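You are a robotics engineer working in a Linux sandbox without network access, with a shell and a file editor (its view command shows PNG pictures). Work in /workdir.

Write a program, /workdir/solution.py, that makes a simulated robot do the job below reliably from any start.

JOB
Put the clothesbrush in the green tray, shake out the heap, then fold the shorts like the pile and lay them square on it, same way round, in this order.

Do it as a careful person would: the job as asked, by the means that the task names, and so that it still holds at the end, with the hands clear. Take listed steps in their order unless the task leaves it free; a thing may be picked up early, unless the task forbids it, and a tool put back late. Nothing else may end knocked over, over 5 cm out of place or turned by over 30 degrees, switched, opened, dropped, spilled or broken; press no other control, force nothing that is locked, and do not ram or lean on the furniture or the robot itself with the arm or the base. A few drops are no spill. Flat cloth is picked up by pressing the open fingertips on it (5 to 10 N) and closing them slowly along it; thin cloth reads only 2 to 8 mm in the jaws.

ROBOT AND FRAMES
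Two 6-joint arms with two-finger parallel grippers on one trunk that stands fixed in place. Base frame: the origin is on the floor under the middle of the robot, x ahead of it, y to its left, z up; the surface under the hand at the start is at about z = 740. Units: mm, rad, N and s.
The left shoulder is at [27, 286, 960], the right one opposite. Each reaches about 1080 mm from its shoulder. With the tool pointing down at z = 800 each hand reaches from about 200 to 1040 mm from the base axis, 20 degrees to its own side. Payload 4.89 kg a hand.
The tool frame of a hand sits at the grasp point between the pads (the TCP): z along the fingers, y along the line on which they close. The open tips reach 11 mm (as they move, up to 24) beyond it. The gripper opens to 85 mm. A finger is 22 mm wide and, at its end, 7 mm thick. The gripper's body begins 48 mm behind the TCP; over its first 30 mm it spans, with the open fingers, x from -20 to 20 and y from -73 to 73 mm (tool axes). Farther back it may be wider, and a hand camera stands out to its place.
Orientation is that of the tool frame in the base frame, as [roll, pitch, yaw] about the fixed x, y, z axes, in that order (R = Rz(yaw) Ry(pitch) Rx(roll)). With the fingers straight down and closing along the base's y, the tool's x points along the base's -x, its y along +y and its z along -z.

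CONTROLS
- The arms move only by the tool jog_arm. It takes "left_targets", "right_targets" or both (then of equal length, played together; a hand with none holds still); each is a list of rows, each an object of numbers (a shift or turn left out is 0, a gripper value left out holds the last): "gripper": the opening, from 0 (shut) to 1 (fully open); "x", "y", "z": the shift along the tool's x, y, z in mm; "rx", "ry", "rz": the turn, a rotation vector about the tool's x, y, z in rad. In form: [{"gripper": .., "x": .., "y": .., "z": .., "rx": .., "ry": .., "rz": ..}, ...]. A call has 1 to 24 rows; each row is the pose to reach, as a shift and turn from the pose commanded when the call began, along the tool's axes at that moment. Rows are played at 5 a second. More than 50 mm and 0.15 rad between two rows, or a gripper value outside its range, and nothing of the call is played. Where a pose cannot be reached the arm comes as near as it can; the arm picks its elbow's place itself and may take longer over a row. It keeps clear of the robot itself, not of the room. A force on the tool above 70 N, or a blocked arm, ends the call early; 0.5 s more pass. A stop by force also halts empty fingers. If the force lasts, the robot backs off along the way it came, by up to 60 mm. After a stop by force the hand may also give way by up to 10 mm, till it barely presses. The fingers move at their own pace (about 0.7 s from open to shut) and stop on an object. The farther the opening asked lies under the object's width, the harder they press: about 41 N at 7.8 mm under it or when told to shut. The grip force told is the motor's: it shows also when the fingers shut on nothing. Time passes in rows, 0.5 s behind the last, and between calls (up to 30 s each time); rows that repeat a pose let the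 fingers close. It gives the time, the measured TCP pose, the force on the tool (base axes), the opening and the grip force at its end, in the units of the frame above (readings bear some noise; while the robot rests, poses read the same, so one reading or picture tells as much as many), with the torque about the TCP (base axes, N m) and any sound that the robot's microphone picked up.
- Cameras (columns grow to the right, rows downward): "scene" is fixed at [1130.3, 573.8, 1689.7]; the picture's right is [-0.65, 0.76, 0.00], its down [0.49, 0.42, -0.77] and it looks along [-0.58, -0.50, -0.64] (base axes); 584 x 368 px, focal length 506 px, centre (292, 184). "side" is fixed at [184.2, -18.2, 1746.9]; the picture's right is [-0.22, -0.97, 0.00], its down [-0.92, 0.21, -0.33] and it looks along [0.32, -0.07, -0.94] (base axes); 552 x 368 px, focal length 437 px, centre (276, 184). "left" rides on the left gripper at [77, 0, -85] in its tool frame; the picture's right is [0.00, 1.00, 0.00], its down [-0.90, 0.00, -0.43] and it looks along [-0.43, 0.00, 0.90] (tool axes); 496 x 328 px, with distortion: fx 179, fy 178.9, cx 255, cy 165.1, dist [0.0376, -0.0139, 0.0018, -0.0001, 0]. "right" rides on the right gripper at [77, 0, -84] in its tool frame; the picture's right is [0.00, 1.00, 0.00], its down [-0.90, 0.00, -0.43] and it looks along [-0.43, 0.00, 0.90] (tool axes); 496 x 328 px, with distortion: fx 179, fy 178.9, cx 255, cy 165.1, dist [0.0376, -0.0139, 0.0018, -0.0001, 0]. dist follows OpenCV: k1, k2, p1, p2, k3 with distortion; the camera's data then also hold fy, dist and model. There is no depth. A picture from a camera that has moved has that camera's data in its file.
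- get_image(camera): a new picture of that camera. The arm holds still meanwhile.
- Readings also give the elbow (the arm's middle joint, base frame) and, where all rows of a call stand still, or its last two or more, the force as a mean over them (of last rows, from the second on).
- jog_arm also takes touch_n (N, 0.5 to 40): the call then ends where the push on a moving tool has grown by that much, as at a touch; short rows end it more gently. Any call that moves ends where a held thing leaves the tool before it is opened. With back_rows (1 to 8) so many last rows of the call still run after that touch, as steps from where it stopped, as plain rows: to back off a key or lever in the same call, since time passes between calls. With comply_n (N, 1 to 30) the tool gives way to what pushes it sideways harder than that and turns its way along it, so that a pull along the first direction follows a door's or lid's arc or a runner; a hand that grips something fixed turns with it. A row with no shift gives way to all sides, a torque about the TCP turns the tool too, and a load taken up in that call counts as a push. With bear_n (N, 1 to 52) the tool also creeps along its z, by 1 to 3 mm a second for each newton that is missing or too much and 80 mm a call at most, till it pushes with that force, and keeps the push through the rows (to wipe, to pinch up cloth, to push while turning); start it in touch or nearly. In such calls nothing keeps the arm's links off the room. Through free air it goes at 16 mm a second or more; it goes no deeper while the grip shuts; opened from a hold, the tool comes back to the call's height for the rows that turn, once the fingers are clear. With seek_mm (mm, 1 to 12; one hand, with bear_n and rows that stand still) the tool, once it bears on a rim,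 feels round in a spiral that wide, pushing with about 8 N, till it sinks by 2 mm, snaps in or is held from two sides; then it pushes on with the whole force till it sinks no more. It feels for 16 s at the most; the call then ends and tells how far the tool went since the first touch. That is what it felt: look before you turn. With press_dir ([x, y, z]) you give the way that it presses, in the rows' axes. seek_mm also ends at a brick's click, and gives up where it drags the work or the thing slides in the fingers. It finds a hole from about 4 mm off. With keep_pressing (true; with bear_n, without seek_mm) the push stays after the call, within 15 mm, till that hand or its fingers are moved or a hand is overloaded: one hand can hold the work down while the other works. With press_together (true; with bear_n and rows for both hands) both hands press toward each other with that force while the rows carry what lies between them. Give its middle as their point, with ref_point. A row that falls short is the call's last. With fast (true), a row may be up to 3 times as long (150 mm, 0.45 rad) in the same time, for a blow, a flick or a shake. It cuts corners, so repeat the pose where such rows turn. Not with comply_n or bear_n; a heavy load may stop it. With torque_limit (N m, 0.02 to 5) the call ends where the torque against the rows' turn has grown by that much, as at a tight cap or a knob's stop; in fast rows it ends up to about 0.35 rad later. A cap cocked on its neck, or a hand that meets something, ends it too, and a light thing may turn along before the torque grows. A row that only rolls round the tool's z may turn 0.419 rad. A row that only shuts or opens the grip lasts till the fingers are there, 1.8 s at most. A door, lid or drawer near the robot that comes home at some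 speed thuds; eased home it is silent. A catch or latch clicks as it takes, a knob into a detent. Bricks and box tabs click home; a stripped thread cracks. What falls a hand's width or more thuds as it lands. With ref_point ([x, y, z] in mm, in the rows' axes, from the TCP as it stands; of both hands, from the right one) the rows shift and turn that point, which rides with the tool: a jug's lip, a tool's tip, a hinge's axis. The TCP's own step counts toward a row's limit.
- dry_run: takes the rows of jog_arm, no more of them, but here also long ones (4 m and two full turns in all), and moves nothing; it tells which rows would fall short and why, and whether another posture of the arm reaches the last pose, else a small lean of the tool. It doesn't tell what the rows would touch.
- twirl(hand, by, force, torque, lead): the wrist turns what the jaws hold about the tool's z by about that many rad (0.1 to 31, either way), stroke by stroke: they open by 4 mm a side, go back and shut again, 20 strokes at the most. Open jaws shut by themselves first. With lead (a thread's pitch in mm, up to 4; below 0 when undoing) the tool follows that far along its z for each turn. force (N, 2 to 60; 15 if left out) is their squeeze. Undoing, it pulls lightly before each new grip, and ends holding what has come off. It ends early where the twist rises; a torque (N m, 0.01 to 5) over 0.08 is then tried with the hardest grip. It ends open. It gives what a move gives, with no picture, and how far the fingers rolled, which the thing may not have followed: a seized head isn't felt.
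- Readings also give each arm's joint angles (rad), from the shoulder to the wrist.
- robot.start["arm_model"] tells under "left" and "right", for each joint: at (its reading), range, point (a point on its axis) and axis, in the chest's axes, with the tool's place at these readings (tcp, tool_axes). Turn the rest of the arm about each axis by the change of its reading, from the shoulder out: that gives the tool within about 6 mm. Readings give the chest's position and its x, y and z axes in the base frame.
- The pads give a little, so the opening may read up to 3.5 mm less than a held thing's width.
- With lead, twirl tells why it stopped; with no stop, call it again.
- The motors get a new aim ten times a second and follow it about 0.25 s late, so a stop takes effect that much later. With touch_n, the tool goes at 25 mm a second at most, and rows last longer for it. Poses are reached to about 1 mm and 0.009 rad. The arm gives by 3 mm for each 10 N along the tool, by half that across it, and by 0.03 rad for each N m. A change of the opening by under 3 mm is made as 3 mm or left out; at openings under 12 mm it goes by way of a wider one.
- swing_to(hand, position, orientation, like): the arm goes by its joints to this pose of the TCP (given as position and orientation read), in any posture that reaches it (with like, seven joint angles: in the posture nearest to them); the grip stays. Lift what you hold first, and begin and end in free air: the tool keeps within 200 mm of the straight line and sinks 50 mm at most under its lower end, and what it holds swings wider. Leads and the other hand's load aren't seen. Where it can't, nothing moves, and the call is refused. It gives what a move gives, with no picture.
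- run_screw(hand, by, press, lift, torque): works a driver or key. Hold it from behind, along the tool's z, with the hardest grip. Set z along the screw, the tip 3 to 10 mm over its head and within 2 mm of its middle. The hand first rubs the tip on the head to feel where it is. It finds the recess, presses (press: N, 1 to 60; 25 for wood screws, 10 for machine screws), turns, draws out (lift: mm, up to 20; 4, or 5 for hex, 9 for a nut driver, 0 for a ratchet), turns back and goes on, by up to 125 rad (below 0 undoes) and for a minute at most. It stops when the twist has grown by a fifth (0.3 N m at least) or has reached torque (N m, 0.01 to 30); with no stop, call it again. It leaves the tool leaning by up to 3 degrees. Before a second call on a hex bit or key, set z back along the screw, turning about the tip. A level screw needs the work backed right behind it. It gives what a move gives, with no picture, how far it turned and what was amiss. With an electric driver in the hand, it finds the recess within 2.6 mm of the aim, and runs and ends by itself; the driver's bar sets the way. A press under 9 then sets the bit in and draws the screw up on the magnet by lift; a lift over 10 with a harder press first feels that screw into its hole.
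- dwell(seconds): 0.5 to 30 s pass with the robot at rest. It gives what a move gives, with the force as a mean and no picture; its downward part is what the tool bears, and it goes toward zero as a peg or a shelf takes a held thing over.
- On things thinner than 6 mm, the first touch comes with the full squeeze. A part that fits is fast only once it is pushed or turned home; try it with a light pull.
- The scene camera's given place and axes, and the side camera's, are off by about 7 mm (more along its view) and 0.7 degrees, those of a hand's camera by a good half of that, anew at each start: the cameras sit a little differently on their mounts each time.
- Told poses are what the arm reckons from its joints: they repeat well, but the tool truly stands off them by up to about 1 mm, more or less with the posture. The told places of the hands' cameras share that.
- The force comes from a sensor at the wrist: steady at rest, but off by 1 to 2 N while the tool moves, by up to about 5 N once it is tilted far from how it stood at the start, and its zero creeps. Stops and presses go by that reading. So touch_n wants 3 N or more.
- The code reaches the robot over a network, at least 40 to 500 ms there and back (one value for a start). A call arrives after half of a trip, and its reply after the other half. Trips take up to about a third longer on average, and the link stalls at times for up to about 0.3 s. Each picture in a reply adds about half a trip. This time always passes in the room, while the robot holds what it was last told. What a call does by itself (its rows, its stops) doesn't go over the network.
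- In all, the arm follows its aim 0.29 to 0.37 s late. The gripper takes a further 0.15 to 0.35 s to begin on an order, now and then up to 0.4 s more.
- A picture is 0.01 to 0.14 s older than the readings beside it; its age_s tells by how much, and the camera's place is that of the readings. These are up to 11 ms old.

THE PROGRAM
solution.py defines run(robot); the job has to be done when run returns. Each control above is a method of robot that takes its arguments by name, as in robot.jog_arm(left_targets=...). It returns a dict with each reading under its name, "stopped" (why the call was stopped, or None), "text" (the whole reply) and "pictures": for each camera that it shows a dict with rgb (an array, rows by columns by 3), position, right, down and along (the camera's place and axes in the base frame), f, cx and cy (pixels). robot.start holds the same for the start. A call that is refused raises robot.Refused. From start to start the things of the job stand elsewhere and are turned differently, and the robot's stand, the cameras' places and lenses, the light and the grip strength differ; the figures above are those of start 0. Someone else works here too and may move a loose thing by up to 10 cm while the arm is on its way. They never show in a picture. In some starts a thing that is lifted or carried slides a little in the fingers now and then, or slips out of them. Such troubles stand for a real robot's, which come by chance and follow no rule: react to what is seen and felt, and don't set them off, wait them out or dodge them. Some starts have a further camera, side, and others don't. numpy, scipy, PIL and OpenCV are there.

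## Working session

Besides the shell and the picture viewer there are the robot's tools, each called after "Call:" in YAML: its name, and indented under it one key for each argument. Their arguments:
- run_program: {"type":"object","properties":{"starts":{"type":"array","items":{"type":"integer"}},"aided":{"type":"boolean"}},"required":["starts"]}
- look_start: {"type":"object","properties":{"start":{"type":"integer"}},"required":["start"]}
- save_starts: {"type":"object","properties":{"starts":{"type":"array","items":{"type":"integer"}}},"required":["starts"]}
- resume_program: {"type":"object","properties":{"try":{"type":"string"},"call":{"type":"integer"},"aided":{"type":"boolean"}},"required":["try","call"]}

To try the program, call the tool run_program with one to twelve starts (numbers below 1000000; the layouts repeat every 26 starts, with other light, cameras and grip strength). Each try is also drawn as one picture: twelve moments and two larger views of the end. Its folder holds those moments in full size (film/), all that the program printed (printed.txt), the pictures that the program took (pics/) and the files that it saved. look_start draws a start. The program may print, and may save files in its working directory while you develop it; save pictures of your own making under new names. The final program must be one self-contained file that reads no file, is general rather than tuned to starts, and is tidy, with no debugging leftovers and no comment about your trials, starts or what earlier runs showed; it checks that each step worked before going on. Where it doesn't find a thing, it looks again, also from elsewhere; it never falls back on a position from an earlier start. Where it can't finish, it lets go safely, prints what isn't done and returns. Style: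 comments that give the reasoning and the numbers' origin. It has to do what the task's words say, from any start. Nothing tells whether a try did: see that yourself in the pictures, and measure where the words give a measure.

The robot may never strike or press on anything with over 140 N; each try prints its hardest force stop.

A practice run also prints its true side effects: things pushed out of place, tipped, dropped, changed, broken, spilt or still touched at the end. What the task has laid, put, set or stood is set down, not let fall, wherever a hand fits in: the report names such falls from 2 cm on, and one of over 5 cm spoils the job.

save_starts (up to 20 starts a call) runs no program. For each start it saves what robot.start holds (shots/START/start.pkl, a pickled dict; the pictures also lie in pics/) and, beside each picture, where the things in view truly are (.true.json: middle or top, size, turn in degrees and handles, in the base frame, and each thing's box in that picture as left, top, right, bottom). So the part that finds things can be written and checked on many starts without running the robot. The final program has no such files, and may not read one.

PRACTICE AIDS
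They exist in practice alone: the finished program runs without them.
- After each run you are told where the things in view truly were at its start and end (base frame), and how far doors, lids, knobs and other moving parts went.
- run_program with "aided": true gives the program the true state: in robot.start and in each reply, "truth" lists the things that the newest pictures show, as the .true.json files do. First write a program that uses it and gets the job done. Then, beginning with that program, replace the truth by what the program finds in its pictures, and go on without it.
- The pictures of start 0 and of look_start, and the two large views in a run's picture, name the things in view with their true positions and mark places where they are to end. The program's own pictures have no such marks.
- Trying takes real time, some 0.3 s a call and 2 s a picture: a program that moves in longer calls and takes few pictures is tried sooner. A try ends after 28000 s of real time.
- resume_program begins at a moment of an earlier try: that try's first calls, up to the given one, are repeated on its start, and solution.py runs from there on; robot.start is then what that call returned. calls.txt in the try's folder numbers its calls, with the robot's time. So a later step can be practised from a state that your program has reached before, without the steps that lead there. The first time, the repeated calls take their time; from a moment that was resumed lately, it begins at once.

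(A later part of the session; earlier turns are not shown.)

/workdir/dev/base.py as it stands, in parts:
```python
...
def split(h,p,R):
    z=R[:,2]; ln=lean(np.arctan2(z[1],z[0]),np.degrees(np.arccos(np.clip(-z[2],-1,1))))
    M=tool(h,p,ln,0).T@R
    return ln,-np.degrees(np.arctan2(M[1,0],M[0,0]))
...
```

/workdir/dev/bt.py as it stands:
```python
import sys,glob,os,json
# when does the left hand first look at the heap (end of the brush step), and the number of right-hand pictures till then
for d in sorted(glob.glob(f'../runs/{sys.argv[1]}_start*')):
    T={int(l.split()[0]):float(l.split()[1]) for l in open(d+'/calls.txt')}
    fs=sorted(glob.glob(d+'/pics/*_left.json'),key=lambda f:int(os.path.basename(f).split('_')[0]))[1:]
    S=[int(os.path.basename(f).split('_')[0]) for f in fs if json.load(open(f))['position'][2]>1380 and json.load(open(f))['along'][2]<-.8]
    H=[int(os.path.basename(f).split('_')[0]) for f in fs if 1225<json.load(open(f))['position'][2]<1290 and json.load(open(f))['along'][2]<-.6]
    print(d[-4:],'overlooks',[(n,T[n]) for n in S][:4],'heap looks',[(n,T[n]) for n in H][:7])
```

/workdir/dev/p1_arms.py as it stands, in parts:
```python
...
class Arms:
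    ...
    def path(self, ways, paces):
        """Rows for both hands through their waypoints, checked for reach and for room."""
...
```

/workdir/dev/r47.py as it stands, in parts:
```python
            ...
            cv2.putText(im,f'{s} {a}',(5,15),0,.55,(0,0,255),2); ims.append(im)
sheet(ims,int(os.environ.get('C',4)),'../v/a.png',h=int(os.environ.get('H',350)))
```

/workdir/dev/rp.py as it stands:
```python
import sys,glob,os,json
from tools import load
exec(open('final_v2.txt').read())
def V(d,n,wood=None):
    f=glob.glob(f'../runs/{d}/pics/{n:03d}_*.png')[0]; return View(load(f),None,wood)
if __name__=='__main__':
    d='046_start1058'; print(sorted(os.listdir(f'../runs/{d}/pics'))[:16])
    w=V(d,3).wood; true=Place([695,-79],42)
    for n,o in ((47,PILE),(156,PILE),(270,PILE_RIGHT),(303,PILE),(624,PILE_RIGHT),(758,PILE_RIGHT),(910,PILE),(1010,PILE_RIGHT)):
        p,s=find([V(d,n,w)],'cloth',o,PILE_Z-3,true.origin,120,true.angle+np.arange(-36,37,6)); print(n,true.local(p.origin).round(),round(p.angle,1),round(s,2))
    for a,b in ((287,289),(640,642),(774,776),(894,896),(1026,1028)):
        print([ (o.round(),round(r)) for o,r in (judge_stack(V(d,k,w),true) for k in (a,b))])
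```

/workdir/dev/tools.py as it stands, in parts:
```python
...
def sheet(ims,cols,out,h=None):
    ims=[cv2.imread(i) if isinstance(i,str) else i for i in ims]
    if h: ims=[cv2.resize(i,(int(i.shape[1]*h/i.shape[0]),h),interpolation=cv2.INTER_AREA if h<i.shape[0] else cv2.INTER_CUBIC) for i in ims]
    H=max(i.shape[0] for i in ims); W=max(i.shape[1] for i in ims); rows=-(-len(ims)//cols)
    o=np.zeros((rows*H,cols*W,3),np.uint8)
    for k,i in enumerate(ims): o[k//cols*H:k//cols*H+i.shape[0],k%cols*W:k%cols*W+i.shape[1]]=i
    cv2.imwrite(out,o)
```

Call:
run_program:
  starts: [3120,3122,3124,3129,3131,3132,3133,3140,3141,3142,3143,3144]

```text
start 3120: the program ran to its end; ended at 399 s after 208 calls; force stops 0; side effects: none; picture: runs/048_start3120/film.png
truly, at the start (base frame, mm): clothesbrush middle [715.0, -83.0, 757.0], turned 73.0 degrees; brush tray top [411.0, -414.0, 744.0], turned 93.0 degrees; blue work shorts middle [562.0, 198.0, 773.0], its own corners (two of the hem, then the upper outer ends) [[514.0, 176.0, 742.0], [627.0, 167.0, 741.0], [616.0, 162.0, 769.0], [570.0, 135.0, 742.0]], the middle of its top edge [655.0, 209.0, 788.0], 21% lying open; folded blue shorts middle [481.0, -135.0, 773.0], turned 90.0 degrees; folded blue shorts middle [490.0, -133.0, 757.0], turned 88.0 degrees; green tray middle [411.0, -414.0, 751.0], turned 93.0 degrees; plywood board middle [478.0, -140.0, 744.0], turned 89.0 degrees
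truly, at the end (base frame, mm): clothesbrush middle [412.0, -416.0, 761.0], turned 3.0 degrees; brush tray top [411.0, -414.0, 744.0], turned 93.0 degrees; blue work shorts middle [496.0, -156.0, 791.0], its own corners (two of the hem, then the upper outer ends) [[412.0, 0.0, 800.0], [429.0, 8.0, 789.0], [355.0, -103.0, 806.0], [345.0, -123.0, 791.0]], the middle of its top edge [344.0, -278.0, 799.0], 31% lying open; green tray middle [411.0, -414.0, 751.0], turned 93.0 degrees
Done.

start 3122: the program ran to its end; ended at 401 s after 208 calls; force stops 0; side effects: none; picture: runs/048_start3122/film.png
truly, at the start (base frame, mm): clothesbrush middle [863.0, -130.0, 757.0], turned 89.0 degrees; brush tray top [617.0, -463.0, 744.0], turned 87.0 degrees; blue work shorts middle [712.0, 147.0, 773.0], its own corners (two of the hem, then the upper outer ends) [[664.0, 126.0, 742.0], [777.0, 117.0, 741.0], [766.0, 112.0, 769.0], [721.0, 84.0, 742.0]], the middle of its top edge [805.0, 159.0, 788.0], 21% lying open; folded blue shorts middle [641.0, -182.0, 773.0], turned 88.0 degrees; folded blue shorts middle [649.0, -184.0, 757.0], turned 85.0 degrees; plywood board middle [637.0, -187.0, 744.0], turned 86.0 degrees; green tray middle [617.0, -463.0, 751.0], turned 87.0 degrees
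truly, at the end (base frame, mm): clothesbrush middle [618.0, -465.0, 761.0], turned -2.0 degrees; brush tray top [617.0, -463.0, 744.0], turned 87.0 degrees; blue work shorts middle [661.0, -197.0, 791.0], its own corners (two of the hem, then the upper outer ends) [[605.0, -29.0, 799.0], [604.0, -24.0, 788.0], [522.0, -151.0, 808.0], [511.0, -160.0, 790.0]], the middle of its top edge [509.0, -329.0, 796.0], 31% lying open
Done.

start 3124: the program ran to its end; ended at 280 s after 124 calls; force stops 0; side effects: none; picture: runs/048_start3124/film.png
truly, at the start (base frame, mm): clothesbrush middle [763.0, -146.0, 757.0], turned 81.0 degrees; brush tray top [510.0, -471.0, 744.0], turned 77.0 degrees; blue work shorts middle [600.0, 239.0, 742.0], its own corners (two of the hem, then the upper outer ends) [[805.0, 23.0, 742.0], [808.0, 33.0, 748.0], [354.0, 226.0, 751.0], [353.0, 222.0, 744.0]], the middle of its top edge [386.0, 391.0, 691.0], 50% lying open; folded blue shorts middle [549.0, -209.0, 773.0], turned 91.0 degrees; folded blue shorts middle [556.0, -207.0, 757.0], turned 89.0 degrees; plywood board middle [545.0, -215.0, 744.0], turned 90.0 degrees; green tray middle [510.0, -471.0, 751.0], turned 77.0 degrees
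truly, at the end (base frame, mm): clothesbrush middle [512.0, -474.0, 761.0], turned -12.0 degrees; brush tray top [510.0, -471.0, 744.0], turned 77.0 degrees; blue work shorts middle [558.0, -225.0, 790.0], its own corners (two of the hem, then the upper outer ends) [[507.0, -45.0, 777.0], [469.0, -49.0, 767.0], [414.0, -185.0, 797.0], [414.0, -195.0, 812.0]], the middle of its top edge [420.0, -373.0, 790.0], 31% lying open
Done.

start 3129: the program ran to its end; ended at 346 s after 155 calls; force stops 0; side effects: none; picture: runs/048_start3129/film.png
truly, at the start (base frame, mm): clothesbrush middle [863.0, 7.0, 757.0], turned 87.0 degrees; brush tray top [633.0, -327.0, 744.0], turned 115.0 degrees; blue work shorts middle [697.0, 399.0, 740.0], its own corners (two of the hem, then the upper outer ends) [[892.0, 174.0, 742.0], [897.0, 188.0, 748.0], [450.0, 397.0, 752.0], [449.0, 393.0, 745.0]], the middle of its top edge [490.0, 537.0, 666.0], 49% lying open; green tray middle [633.0, -327.0, 751.0], turned 115.0 degrees; folded blue shorts middle [647.0, -42.0, 773.0], turned 91.0 degrees; folded blue shorts middle [655.0, -40.0, 757.0], turned 89.0 degrees; plywood board middle [643.0, -48.0, 744.0], turned 90.0 degrees
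truly, at the end (base frame, mm): clothesbrush middle [629.0, -328.0, 761.0], turned 26.0 degrees; brush tray top [633.0, -327.0, 744.0], turned 115.0 degrees; blue work shorts middle [658.0, -66.0, 791.0], its own corners (two of the hem, then the upper outer ends) [[595.0, 114.0, 781.0], [572.0, 99.0, 775.0], [504.0, -42.0, 797.0], [518.0, -26.0, 800.0]], the middle of its top edge [523.0, -208.0, 805.0], 31% lying open
Done.

start 3131: the program ran to its end; ended at 261 s after 128 calls; force stops 0; side effects: none; picture: runs/048_start3131/film.png
truly, at the start (base frame, mm): clothesbrush middle [780.0, -10.0, 757.0], turned 115.0 degrees; brush tray top [517.0, -404.0, 744.0], turned 76.0 degrees; blue work shorts middle [594.0, 352.0, 743.0], its own corners (two of the hem, then the upper outer ends) [[866.0, 230.0, 742.0], [864.0, 240.0, 748.0], [371.0, 246.0, 751.0], [372.0, 242.0, 745.0]], the middle of its top edge [328.0, 436.0, 741.0], 50% lying open; folded blue shorts middle [545.0, -103.0, 773.0], turned 95.0 degrees; folded blue shorts middle [552.0, -104.0, 757.0], turned 92.0 degrees; plywood board middle [542.0, -108.0, 744.0], turned 94.0 degrees; green tray middle [517.0, -404.0, 751.0], turned 76.0 degrees
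truly, at the end (base frame, mm): clothesbrush middle [520.0, -405.0, 761.0], turned 166.0 degrees; brush tray top [517.0, -404.0, 744.0], turned 76.0 degrees; blue work shorts middle [563.0, -118.0, 790.0], its own corners (two of the hem, then the upper outer ends) [[500.0, 61.0, 770.0], [474.0, 55.0, 779.0], [412.0, -86.0, 798.0], [414.0, -95.0, 808.0]], the middle of its top edge [429.0, -273.0, 787.0], 31% lying open
Done.

start 3132: the program ran to its end; ended at 307 s after 139 calls; force stops 0; side effects: none; picture: runs/048_start3132/film.png
truly, at the start (base frame, mm): clothesbrush middle [713.0, -69.0, 757.0], turned 98.0 degrees; brush tray top [410.0, -426.0, 744.0], turned 89.0 degrees; blue work shorts middle [574.0, 222.0, 773.0], its own corners (two of the hem, then the upper outer ends) [[622.0, 244.0, 742.0], [509.0, 252.0, 741.0], [520.0, 258.0, 769.0], [566.0, 285.0, 742.0]], the middle of its top edge [481.0, 211.0, 788.0], 21% lying open; folded blue shorts middle [488.0, -133.0, 773.0], turned 95.0 degrees; folded blue shorts middle [495.0, -134.0, 757.0], turned 93.0 degrees; plywood board middle [484.0, -139.0, 744.0], turned 94.0 degrees; green tray middle [410.0, -426.0, 751.0], turned 89.0 degrees
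truly, at the end (base frame, mm): clothesbrush middle [405.0, -429.0, 764.0], turned -1.0 degrees; brush tray top [410.0, -426.0, 744.0], turned 89.0 degrees; blue work shorts middle [501.0, -150.0, 791.0], its own corners (two of the hem, then the upper outer ends) [[408.0, 11.0, 800.0], [431.0, 23.0, 785.0], [353.0, -121.0, 796.0], [349.0, -135.0, 789.0]], the middle of its top edge [370.0, -302.0, 791.0], 31% lying open; green tray middle [410.0, -426.0, 751.0], turned 89.0 degrees
Done.

start 3133: the program ran to its end; ended at 262 s after 135 calls; force stops 0; side effects: none; picture: runs/048_start3133/film.png
truly, at the start (base frame, mm): clothesbrush middle [813.0, -80.0, 757.0], turned 92.0 degrees; brush tray top [539.0, -405.0, 744.0], turned 99.0 degrees; blue work shorts middle [662.0, 197.0, 773.0], its own corners (two of the hem, then the upper outer ends) [[614.0, 176.0, 742.0], [727.0, 167.0, 741.0], [716.0, 162.0, 769.0], [671.0, 134.0, 742.0]], the middle of its top edge [755.0, 209.0, 788.0], 21% lying open; folded blue shorts middle [587.0, -140.0, 773.0], turned 91.0 degrees; green tray middle [539.0, -405.0, 751.0], turned 99.0 degrees; folded blue shorts middle [595.0, -137.0, 757.0], turned 89.0 degrees; plywood board middle [583.0, -145.0, 744.0], turned 90.0 degrees
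truly, at the end (base frame, mm): clothesbrush middle [537.0, -405.0, 761.0], turned 9.0 degrees; brush tray top [539.0, -405.0, 744.0], turned 99.0 degrees; blue work shorts middle [602.0, -158.0, 790.0], its own corners (two of the hem, then the upper outer ends) [[535.0, -2.0, 798.0], [540.0, 11.0, 786.0], [460.0, -108.0, 800.0], [447.0, -131.0, 791.0]], the middle of its top edge [464.0, -288.0, 800.0], 31% lying open
Done.

start 3140: the program ran to its end; ended at 670 s after 332 calls; force stops 0; side effects: none; picture: runs/048_start3140/film.png
truly, at the start (base frame, mm): clothesbrush middle [858.0, -106.0, 757.0], turned 95.0 degrees; brush tray top [638.0, -457.0, 744.0], turned 127.0 degrees; blue work shorts middle [709.0, 211.0, 773.0], its own corners (two of the hem, then the upper outer ends) [[700.0, 158.0, 741.0], [817.0, 163.0, 741.0], [831.0, 272.0, 743.0], [682.0, 299.0, 743.0]], the middle of its top edge [787.0, 227.0, 741.0], 18% lying open; folded blue shorts middle [641.0, -118.0, 773.0], turned 89.0 degrees; folded blue shorts middle [650.0, -118.0, 757.0], turned 87.0 degrees; plywood board middle [637.0, -123.0, 744.0], turned 88.0 degrees; green tray middle [638.0, -457.0, 751.0], turned 127.0 degrees
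truly, at the end (base frame, mm): clothesbrush middle [640.0, -457.0, 761.0], turned 37.0 degrees; brush tray top [638.0, -457.0, 744.0], turned 127.0 degrees; blue work shorts middle [660.0, -133.0, 791.0], its own corners (two of the hem, then the upper outer ends) [[602.0, 40.0, 783.0], [590.0, 36.0, 798.0], [503.0, -108.0, 794.0], [522.0, -92.0, 808.0]], the middle of its top edge [515.0, -267.0, 804.0], 31% lying open
Done.

start 3141: the program ran to its end; ended at 248 s after 125 calls; force stops 0; side effects: none; picture: runs/048_start3141/film.png
truly, at the start (base frame, mm): clothesbrush middle [754.0, -10.0, 757.0], turned 93.0 degrees; brush tray top [456.0, -361.0, 744.0], turned 90.0 degrees; blue work shorts middle [609.0, 261.0, 773.0], its own corners (two of the hem, then the upper outer ends) [[600.0, 208.0, 741.0], [717.0, 213.0, 741.0], [731.0, 322.0, 743.0], [582.0, 349.0, 743.0]], the middle of its top edge [687.0, 277.0, 741.0], 18% lying open; folded blue shorts middle [530.0, -98.0, 773.0], turned 90.0 degrees; folded blue shorts middle [538.0, -97.0, 757.0], turned 87.0 degrees; plywood board middle [526.0, -104.0, 744.0], turned 89.0 degrees; green tray middle [456.0, -361.0, 751.0], turned 90.0 degrees
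truly, at the end (base frame, mm): clothesbrush middle [457.0, -364.0, 761.0], turned 1.0 degrees; brush tray top [456.0, -361.0, 744.0], turned 90.0 degrees; blue work shorts middle [541.0, -113.0, 792.0], its own corners (two of the hem, then the upper outer ends) [[482.0, 60.0, 783.0], [457.0, 47.0, 791.0], [388.0, -77.0, 793.0], [408.0, -88.0, 817.0]], the middle of its top edge [398.0, -255.0, 792.0], 31% lying open
Done.

start 3142: the program ran to its end; ended at 455 s after 213 calls; force stops 0; side effects: none; picture: runs/048_start3142/film.png
truly, at the start (base frame, mm): clothesbrush middle [768.0, -105.0, 757.0], turned 90.0 degrees; brush tray top [539.0, -402.0, 744.0], turned 72.0 degrees; blue work shorts middle [612.0, 197.0, 773.0], its own corners (two of the hem, then the upper outer ends) [[564.0, 176.0, 742.0], [677.0, 167.0, 741.0], [666.0, 162.0, 769.0], [621.0, 134.0, 742.0]], the middle of its top edge [705.0, 209.0, 788.0], 21% lying open; green tray middle [539.0, -402.0, 751.0], turned 72.0 degrees; folded blue shorts middle [547.0, -120.0, 773.0], turned 85.0 degrees; folded blue shorts middle [554.0, -126.0, 757.0], turned 82.0 degrees; plywood board middle [542.0, -125.0, 744.0], turned 84.0 degrees
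truly, at the end (base frame, mm): clothesbrush middle [537.0, -404.0, 761.0], turned -18.0 degrees; brush tray top [539.0, -402.0, 744.0], turned 72.0 degrees; blue work shorts middle [553.0, -134.0, 790.0], its own corners (two of the hem, then the upper outer ends) [[528.0, 36.0, 782.0], [483.0, 43.0, 789.0], [409.0, -74.0, 794.0], [422.0, -94.0, 813.0]], the middle of its top edge [399.0, -259.0, 785.0], 31% lying open
Done.

start 3143: the program ran to its end; ended at 270 s after 121 calls; force stops 0; side effects: none; picture: runs/048_start3143/film.png
truly, at the start (base frame, mm): clothesbrush middle [830.0, -101.0, 757.0], turned 94.0 degrees; brush tray top [555.0, -402.0, 744.0], turned 65.0 degrees; blue work shorts middle [659.0, 211.0, 773.0], its own corners (two of the hem, then the upper outer ends) [[650.0, 158.0, 741.0], [767.0, 163.0, 741.0], [781.0, 272.0, 743.0], [632.0, 299.0, 743.0]], the middle of its top edge [737.0, 227.0, 741.0], 18% lying open; folded blue shorts middle [588.0, -109.0, 773.0], turned 90.0 degrees; folded blue shorts middle [596.0, -108.0, 757.0], turned 87.0 degrees; plywood board middle [584.0, -114.0, 744.0], turned 89.0 degrees; green tray middle [555.0, -402.0, 751.0], turned 65.0 degrees
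truly, at the end (base frame, mm): clothesbrush middle [556.0, -405.0, 761.0], turned -25.0 degrees; brush tray top [555.0, -402.0, 744.0], turned 65.0 degrees; blue work shorts middle [602.0, -129.0, 791.0], its own corners (two of the hem, then the upper outer ends) [[538.0, 38.0, 783.0], [524.0, 31.0, 790.0], [447.0, -99.0, 796.0], [463.0, -85.0, 812.0]], the middle of its top edge [455.0, -261.0, 803.0], 30% lying open
Done.

start 3144: the program ran to its end; ended at 244 s after 120 calls; force stops 0; side effects: none; picture: runs/048_start3144/film.png
truly, at the start (base frame, mm): clothesbrush middle [698.0, -114.0, 757.0], turned 90.0 degrees; brush tray top [422.0, -475.0, 744.0], turned 98.0 degrees; blue work shorts middle [544.0, 242.0, 741.0], its own corners (two of the hem, then the upper outer ends) [[745.0, 23.0, 742.0], [749.0, 34.0, 748.0], [298.0, 233.0, 751.0], [296.0, 228.0, 745.0]], the middle of its top edge [332.0, 390.0, 682.0], 50% lying open; folded blue shorts middle [490.0, -198.0, 773.0], turned 94.0 degrees; folded blue shorts middle [497.0, -198.0, 757.0], turned 91.0 degrees; plywood board middle [486.0, -204.0, 744.0], turned 93.0 degrees; green tray middle [422.0, -475.0, 751.0], turned 98.0 degrees
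truly, at the end (base frame, mm): clothesbrush middle [419.0, -474.0, 761.0], turned 8.0 degrees; brush tray top [422.0, -475.0, 744.0], turned 98.0 degrees; blue work shorts middle [496.0, -216.0, 790.0], its own corners (two of the hem, then the upper outer ends) [[426.0, -41.0, 780.0], [398.0, -58.0, 774.0], [342.0, -191.0, 791.0], [351.0, -184.0, 803.0]], the middle of its top edge [365.0, -371.0, 795.0], 32% lying open; green tray middle [422.0, -475.0, 751.0], turned 98.0 degrees
Done.
```

```bash
cd /workdir/dev; cat > tc2.py <<'E'
import numpy as np
D={3120:((481,-135,90),(496,-156),[(412,0),(429,8),(355,-103),(345,-123),(344,-278)]),
3122:((641,-182,88),(661,-197),[(605,-29),(604,-24),(522,-151),(511,-160),(509,-329)]),
3124:((549,-209,91),(558,-225),[(507,-45),(469,-49),(414,-185),(414,-195),(420,-373)]),
3129:((647,-42,91),(658,-66),[(595,114),(572,99),(504,-42),(518,-26),(523,-208)]),
3131:((545,-103,95),(563,-118),[(500,61),(474,55),(412,-86),(414,-95),(429,-273)]),
3132:((488,-133,95),(501,-150),[(408,11),(431,23),(353,-121),(349,-135),(370,-302)]),
3133:((587,-140,91),(602,-158),[(535,-2),(540,11),(460,-108),(447,-131),(464,-288)]),
3140:((641,-118,89),(660,-133),[(602,40),(590,36),(503,-108),(522,-92),(515,-267)]),
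3141:((530,-98,90),(541,-113),[(482,60),(457,47),(388,-77),(408,-88),(398,-255)]),
3142:((547,-120,85),(553,-134),[(528,36),(483,43),(409,-74),(422,-94),(399,-259)]),
3143:((588,-109,90),(602,-129),[(538,38),(524,31),(447,-99),(463,-85),(455,-261)]),
3144:((490,-198,94),(496,-216),[(426,-41),(398,-58),(342,-191),(351,-184),(365,-371)])}
for k,(p,m,c) in D.items():
    a=np.radians(p[2]-90); R=np.array([[np.cos(a),np.sin(a)],[-np.sin(a),np.cos(a)]])
    P=np.array([R@(np.array(q)-p[:2]) for q in c])
    print(k,'out over the pile box: near %.0f right %.0f left %.0f'%(-139-P[:,0].min(),-158.5-P[:,1].min(),P[:,1].max()-158.5))
E
python3 tc2.py; C=6 H=290 python3 r47.py 048 x | sed 's/np.float64//g'; python3 bt.py 048
```

```text
3120 out over the pile box: near -2 right -16 left -16
3122 out over the pile box: near -8 right -7 left -2
3124 out over the pile box: near -4 right 3 left 6
3129 out over the pile box: near 4 right 5 left -2
3131 out over the pile box: near -8 right 1 left 9
3132 out over the pile box: near -0 right -0 left 2
3133 out over the pile box: near 1 right -13 left -7
3140 out over the pile box: near -1 right -7 left -1
3141 out over the pile box: near 3 right -2 left -0
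3142 out over the pile box: near 2 right -7 left -2
3143 out over the pile box: near 2 right -6 left -12
3144 out over the pile box: near 8 right 5 left 3
3120 240 FINAL [(2.0), (3.0), (-2.0), (-9.0)] [9, 9]
3122 241 FINAL [(1.0), (-1.0), (2.0), (-1.0)] [11, 13]
3124 149 FINAL [(2.0), (5.0), (-7.0), (3.0)] [8, 8]
3129 186 FINAL [(8.0), (9.0), (-5.0), (-1.0)] [11, 8]
3131 152 FINAL [(-1.0), (1.0), (4.0), (9.0)] [10, 8]
3132 167 FINAL [(6.0), (5.0), (-7.0), (1.0)] [8, 6]
3133 160 FINAL [(3.0), (3.0), (0.0), (-7.0)] [7, 7]
3140 144 rej   [(4.0), (3.0), (3.0), (1.0)] [19, 17]
3140 373 FINAL [(1.0), (3.0), (5.0), (1.0)] [50, 12]
3141 148 FINAL [(6.0), (3.0), (-3.0), (-3.0)] [21, 15]
3142 248 FINAL [(13.0), (5.0), (-6.0), (-3.0)] [14, 16]
3143 145 FINAL [(6.0), (3.0), (1.0), (-7.0)] [11, 12]
3144 144 FINAL [(12.0), (3.0), (-13.0), (1.0)] [6, 6]
3120 overlooks [(2, 2.0), (33, 71.3), (99, 180.9)] heap looks [(23, 47.0), (36, 76.9), (102, 191.5)]
3122 overlooks [(2, 2.0), (123, 208.6)] heap looks [(23, 44.7), (126, 216.6)]
3124 overlooks [(2, 2.2)] heap looks [(23, 52.8)]
3129 overlooks [(2, 2.4), (18, 34.4)] heap looks [(40, 88.1)]
3131 overlooks [(2, 2.0)] heap looks [(23, 45.1)]
3132 overlooks [(2, 2.5), (19, 36.5)] heap looks [(43, 87.3)]
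3133 overlooks [(2, 1.8)] heap looks [(23, 47.7)]
3140 overlooks [(2, 1.8), (151, 309.0), (249, 492.9)] heap looks [(23, 48.1), (252, 497.6)]
3141 overlooks [(2, 1.6)] heap looks [(23, 48.7)]
3142 overlooks [(2, 2.3), (133, 269.5)] heap looks [(23, 46.5), (136, 271.5)]
3143 overlooks [(2, 2.2)] heap looks [(23, 53.0)]
3144 overlooks [(2, 1.9)] heap looks [(23, 43.4)]
```

View /workdir/v/a.png

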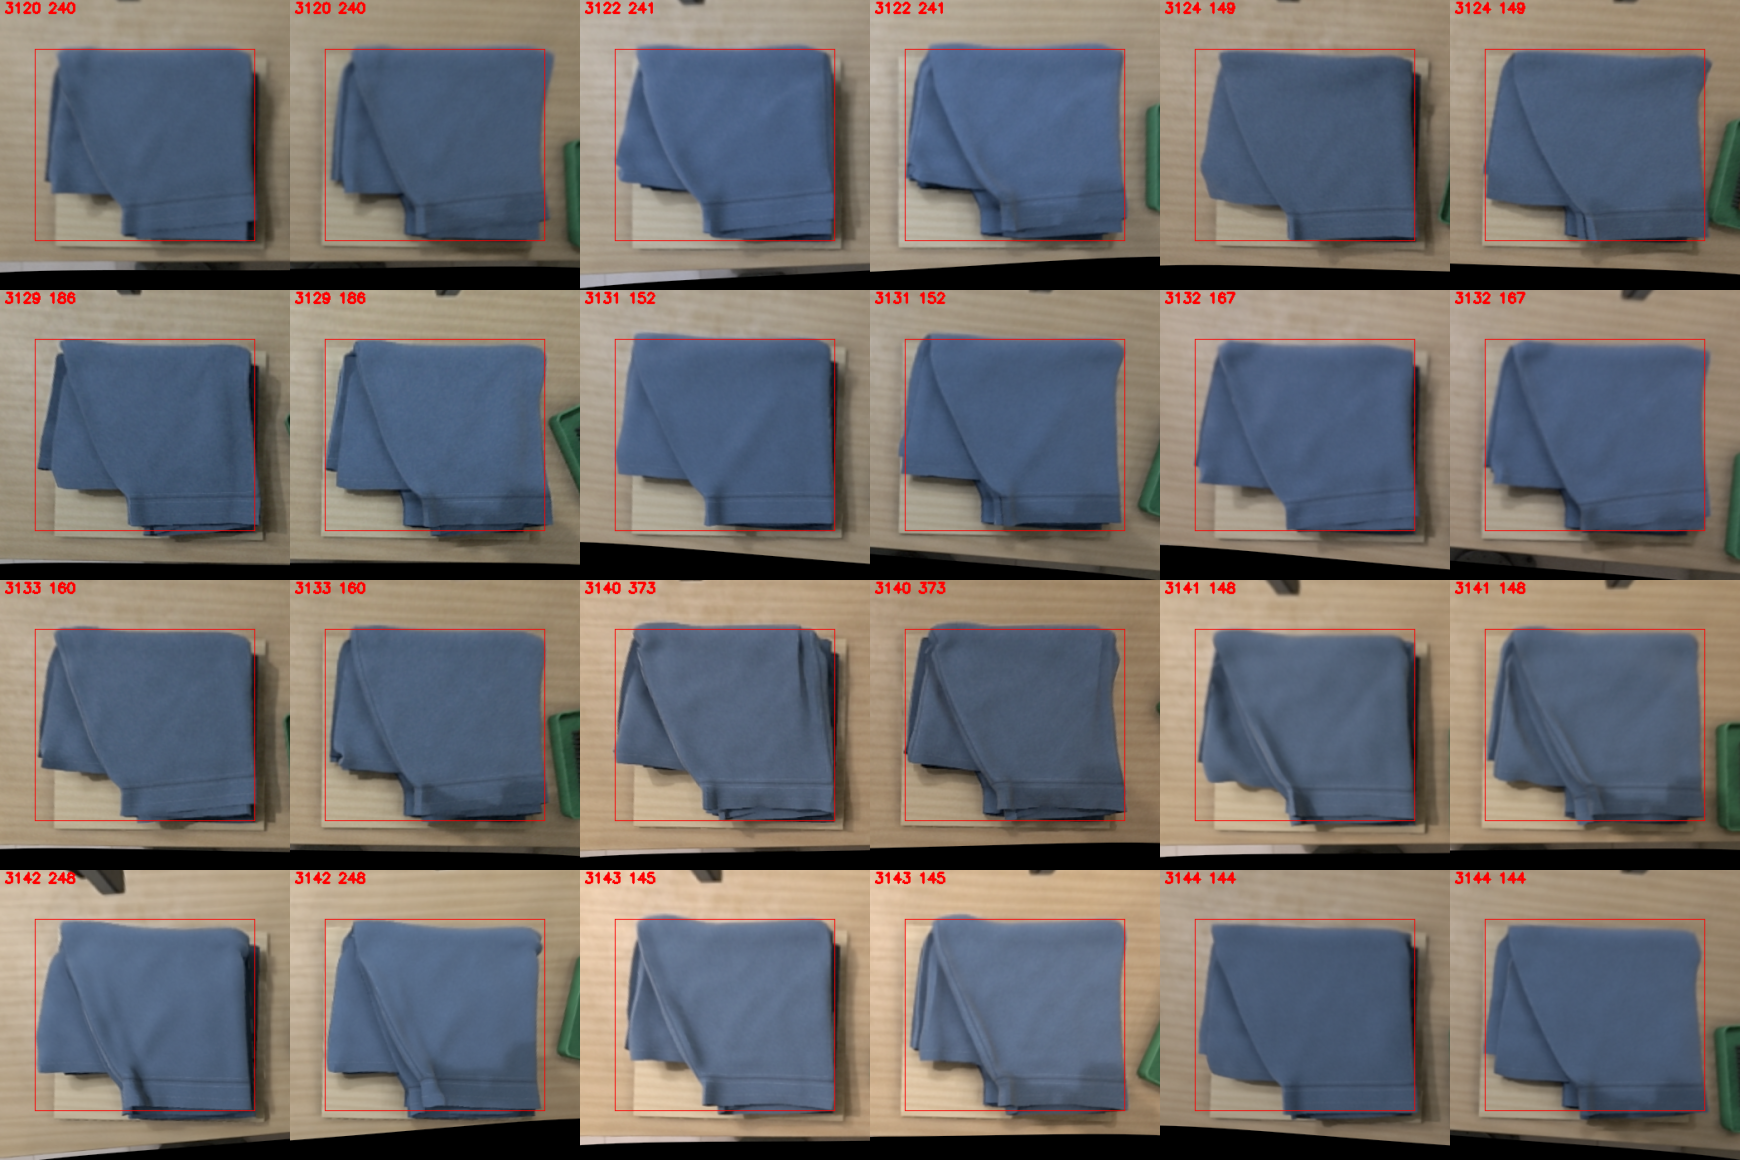

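```bash
cd /workdir/dev; for s in 3129 3132 3120; do echo $s; head -42 ../runs/048_start$s/calls.txt | awk '{printf "%s:%s%s ",$1,$2,substr($4,1,1)}'; echo; ls ../runs/048_start$s/pics/*.png | sed -n 5,20p | xargs -n1 basename | tr '\n' ' '; echo; done; cat > ov2.py <<'E'
import sys,glob,os
from tools import *
ims=[]
for s,ns in ((3129,(8,19)),(3132,(8,20)),(3120,(23,33,36,99,102)),(3122,(123,126)),(3142,(133,136)),(3140,(249,252))):
    fs={int(os.path.basename(f).split('_')[0]):f for f in glob.glob(f'../runs/048_start{s}/pics/*.png')}
    for n in ns:
        f=fs[min(fs,key=lambda k:abs(k-n))]; im=np.uint8(255*(cv2.imread(f)/255.)**.8); cv2.putText(im,f'{s} '+os.path.basename(f)[:-4],(5,15),0,.55,(0,0,255),2); ims.append(im)
sheet(ims,4,'../v/a.png',h=270)
E
python3 ov2.py
```

```text
3129
1:1.9j 2:2.4g 3:3.5g 4:8.3j 5:8.7g 6:11.8j 7:12.2g 8:13.9j 9:17.2j 10:19.2j 11:20.9j 12:22.6j 13:25.3j 14:25.8g 15:26.5g 16:31.2j 17:31.6g 18:34.4j 19:34.8g 20:36.4j 21:39.7j 22:41.6j 23:45.7j 24:46.1g 25:49.2j 26:50.9j 27:52.6j 28:54.3j 29:54.8g 30:57.6j 31:58.1g 32:61.3j 33:72.4j 34:74.4j 35:77.7j 36:80.6j 37:81.0g 38:84.5j 39:87.6j 40:88.1g 41:90.3j 42:90.8g 
002_left.png 003_right.png 006_right.png 008_right.png 018_left.png 019_right.png 022_right.png 024_right.png 031_right.png 038_right.png 040_left.png 049_right.png 053_right.png 056_right.png 057_right.png 058_right.png 
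3132
1:2.1j 2:2.5g 3:3.3g 4:8.1j 5:8.5g 6:11.5j 7:11.8g 8:13.4j 9:16.6j 10:18.8j 11:22.4j 12:24.0j 13:25.7j 14:27.9j 15:28.3g 16:28.9g 17:33.6j 18:34.0g 19:36.5j 20:36.9g 21:38.6j 22:38.9g 23:40.4j 24:43.7j 25:46.3j 26:49.8j 27:50.1g 28:53.3j 29:55.0j 30:56.6j 31:58.2j 32:58.6g 33:62.1j 34:62.5g 35:66.6j 36:72.8j 37:74.7j 38:77.7j 39:80.0j 40:80.5g 41:83.8j 42:86.9j 
002_left.png 003_right.png 006_right.png 008_right.png 019_left.png 020_right.png 023_right.png 025_right.png 027_right.png 034_right.png 040_right.png 043_left.png 052_right.png 056_right.png 058_right.png 059_right.png 
3120
1:1.9j 2:2.0g 3:2.5g 4:7.5j 5:7.6g 6:9.9j 7:10.0g 8:11.1j 9:14.0j 10:15.8j 11:20.3j 12:20.4g 13:23.1j 14:24.6j 15:26.1j 16:27.4j 17:27.5g 18:29.6j 19:29.7g 20:32.4j 21:43.7j 22:45.1j 23:47.0j 24:48.4j 25:50.5j 26:50.6g 27:50.8g 28:52.9j 29:53.0g 30:55.8j 31:67.0j 32:68.5j 33:71.3j 34:73.3j 35:73.4g 36:76.9j 37:80.7j 38:80.7g 39:82.2j 40:82.3g 41:82.5g 42:84.3j 
002_left.png 003_right.png 006_right.png 008_right.png 015_right.png 021_right.png 023_left.png 033_left.png 034_right.png 036_left.png 045_right.png 049_right.png 051_right.png 052_right.png 054_right.png 057_right.png 
```

View /workdir/v/a.png

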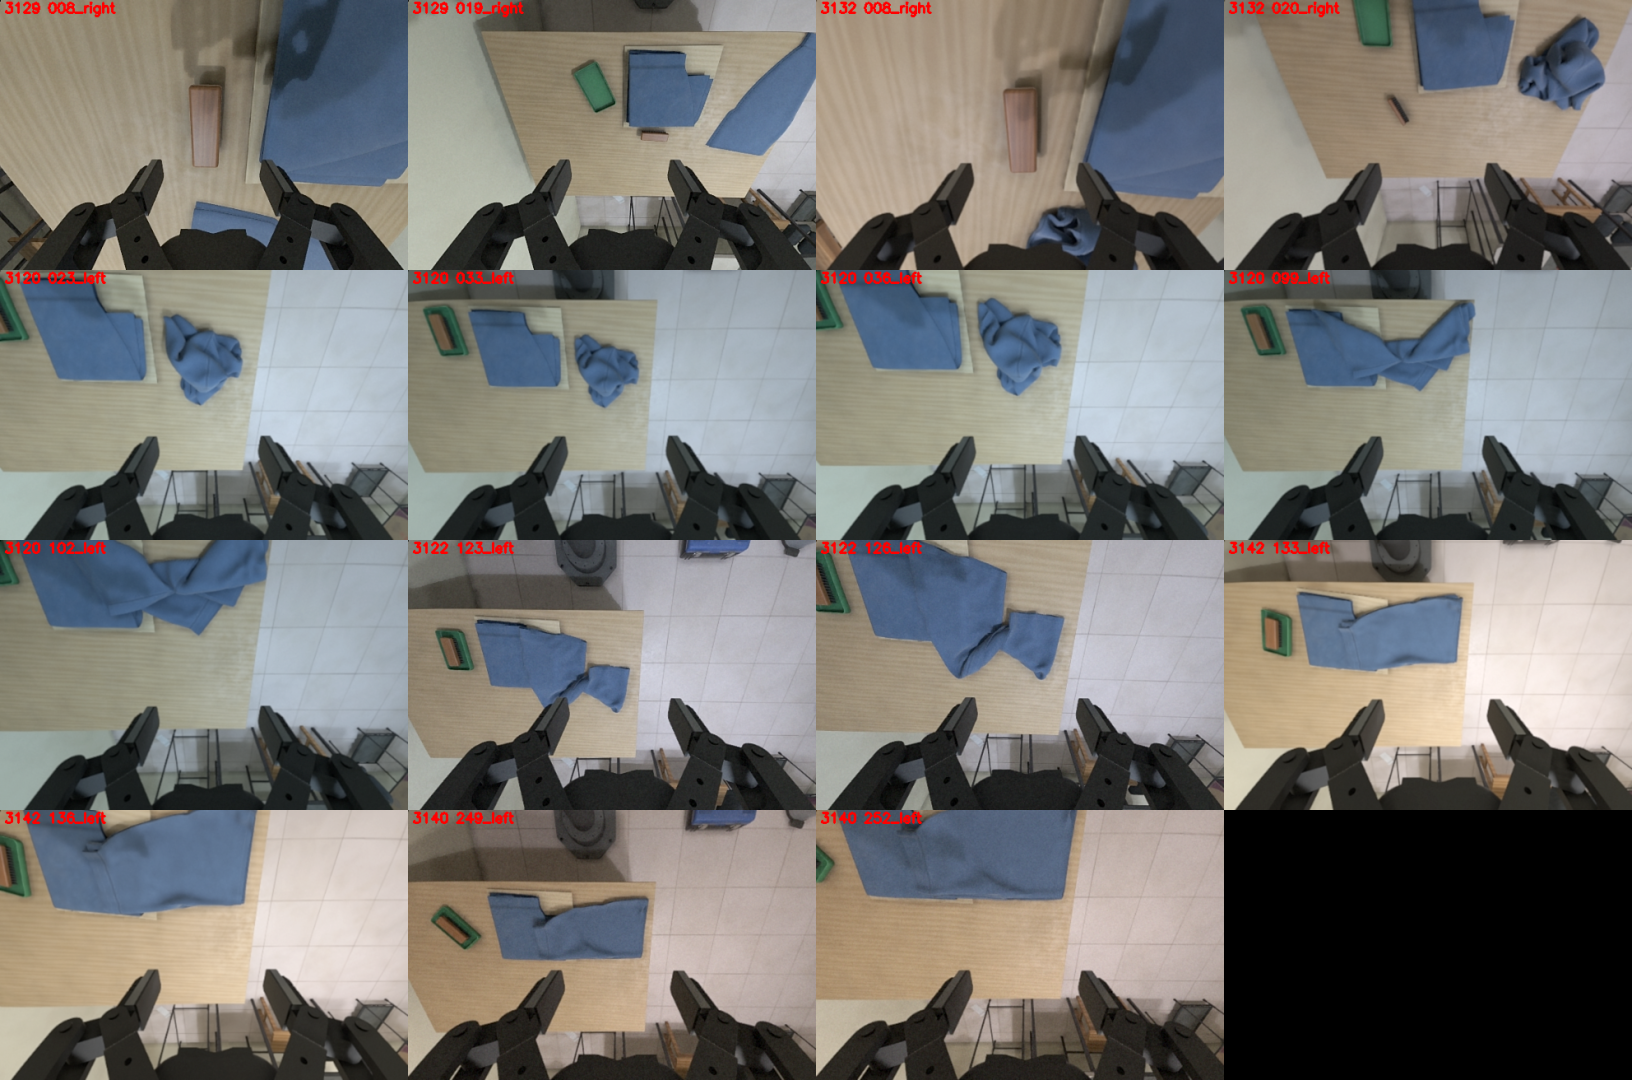

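View /workdir/runs/048_start3132/film.png

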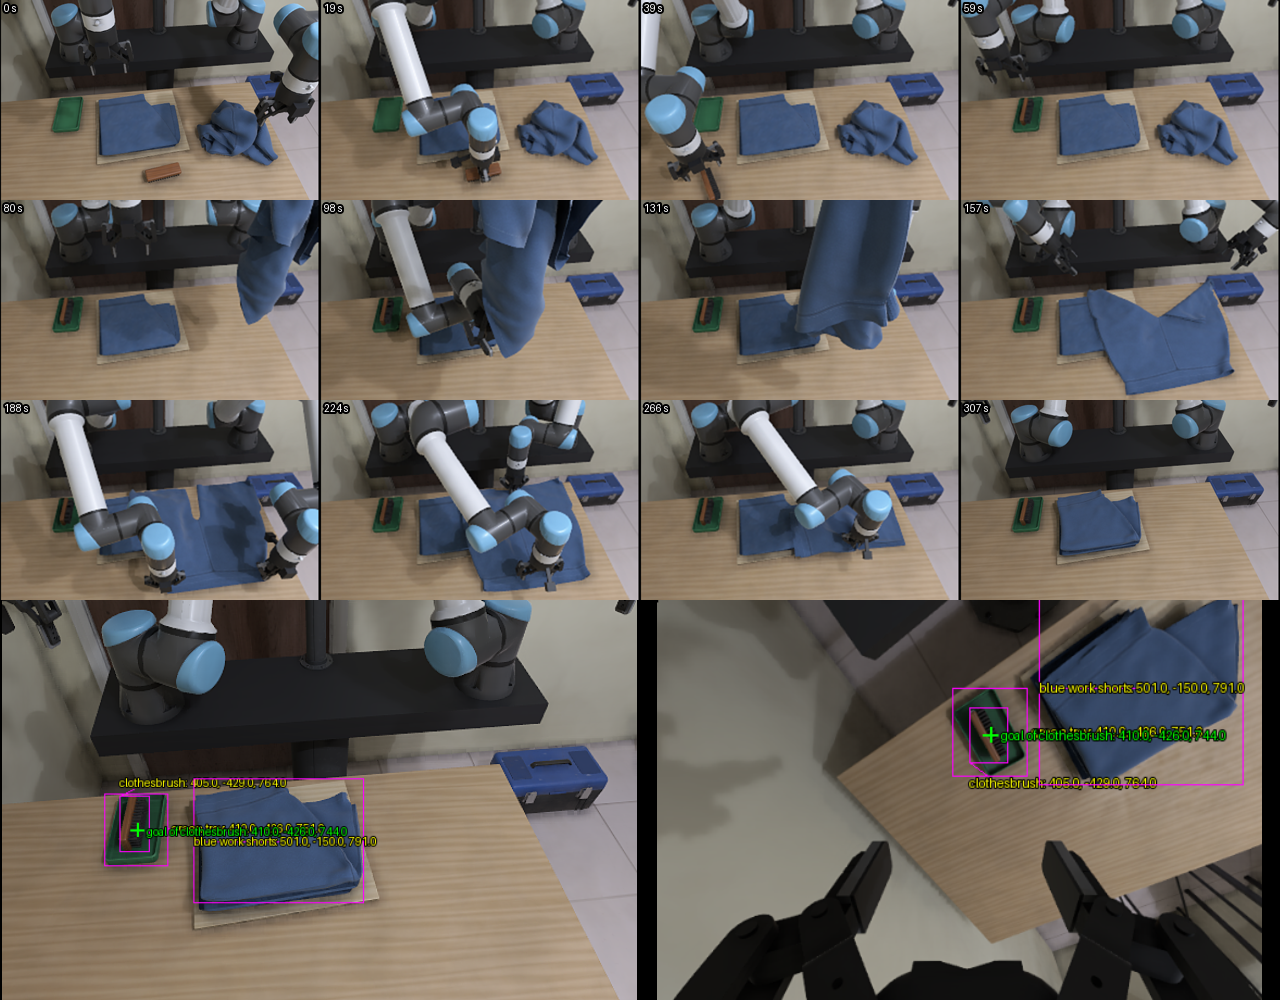

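```bash
cd /workdir; cmp solution.py dev/final_v3.txt && cmp solution.py runs/048_start3144/solution.py && echo same; grep -n '^import\|^from' solution.py
```

```text
same
12:from contextlib import suppress
14:import cv2
15:import numpy as np
16:from scipy import ndimage
17:from scipy.optimize import minimize
18:from scipy.spatial.transform import Rotation
```

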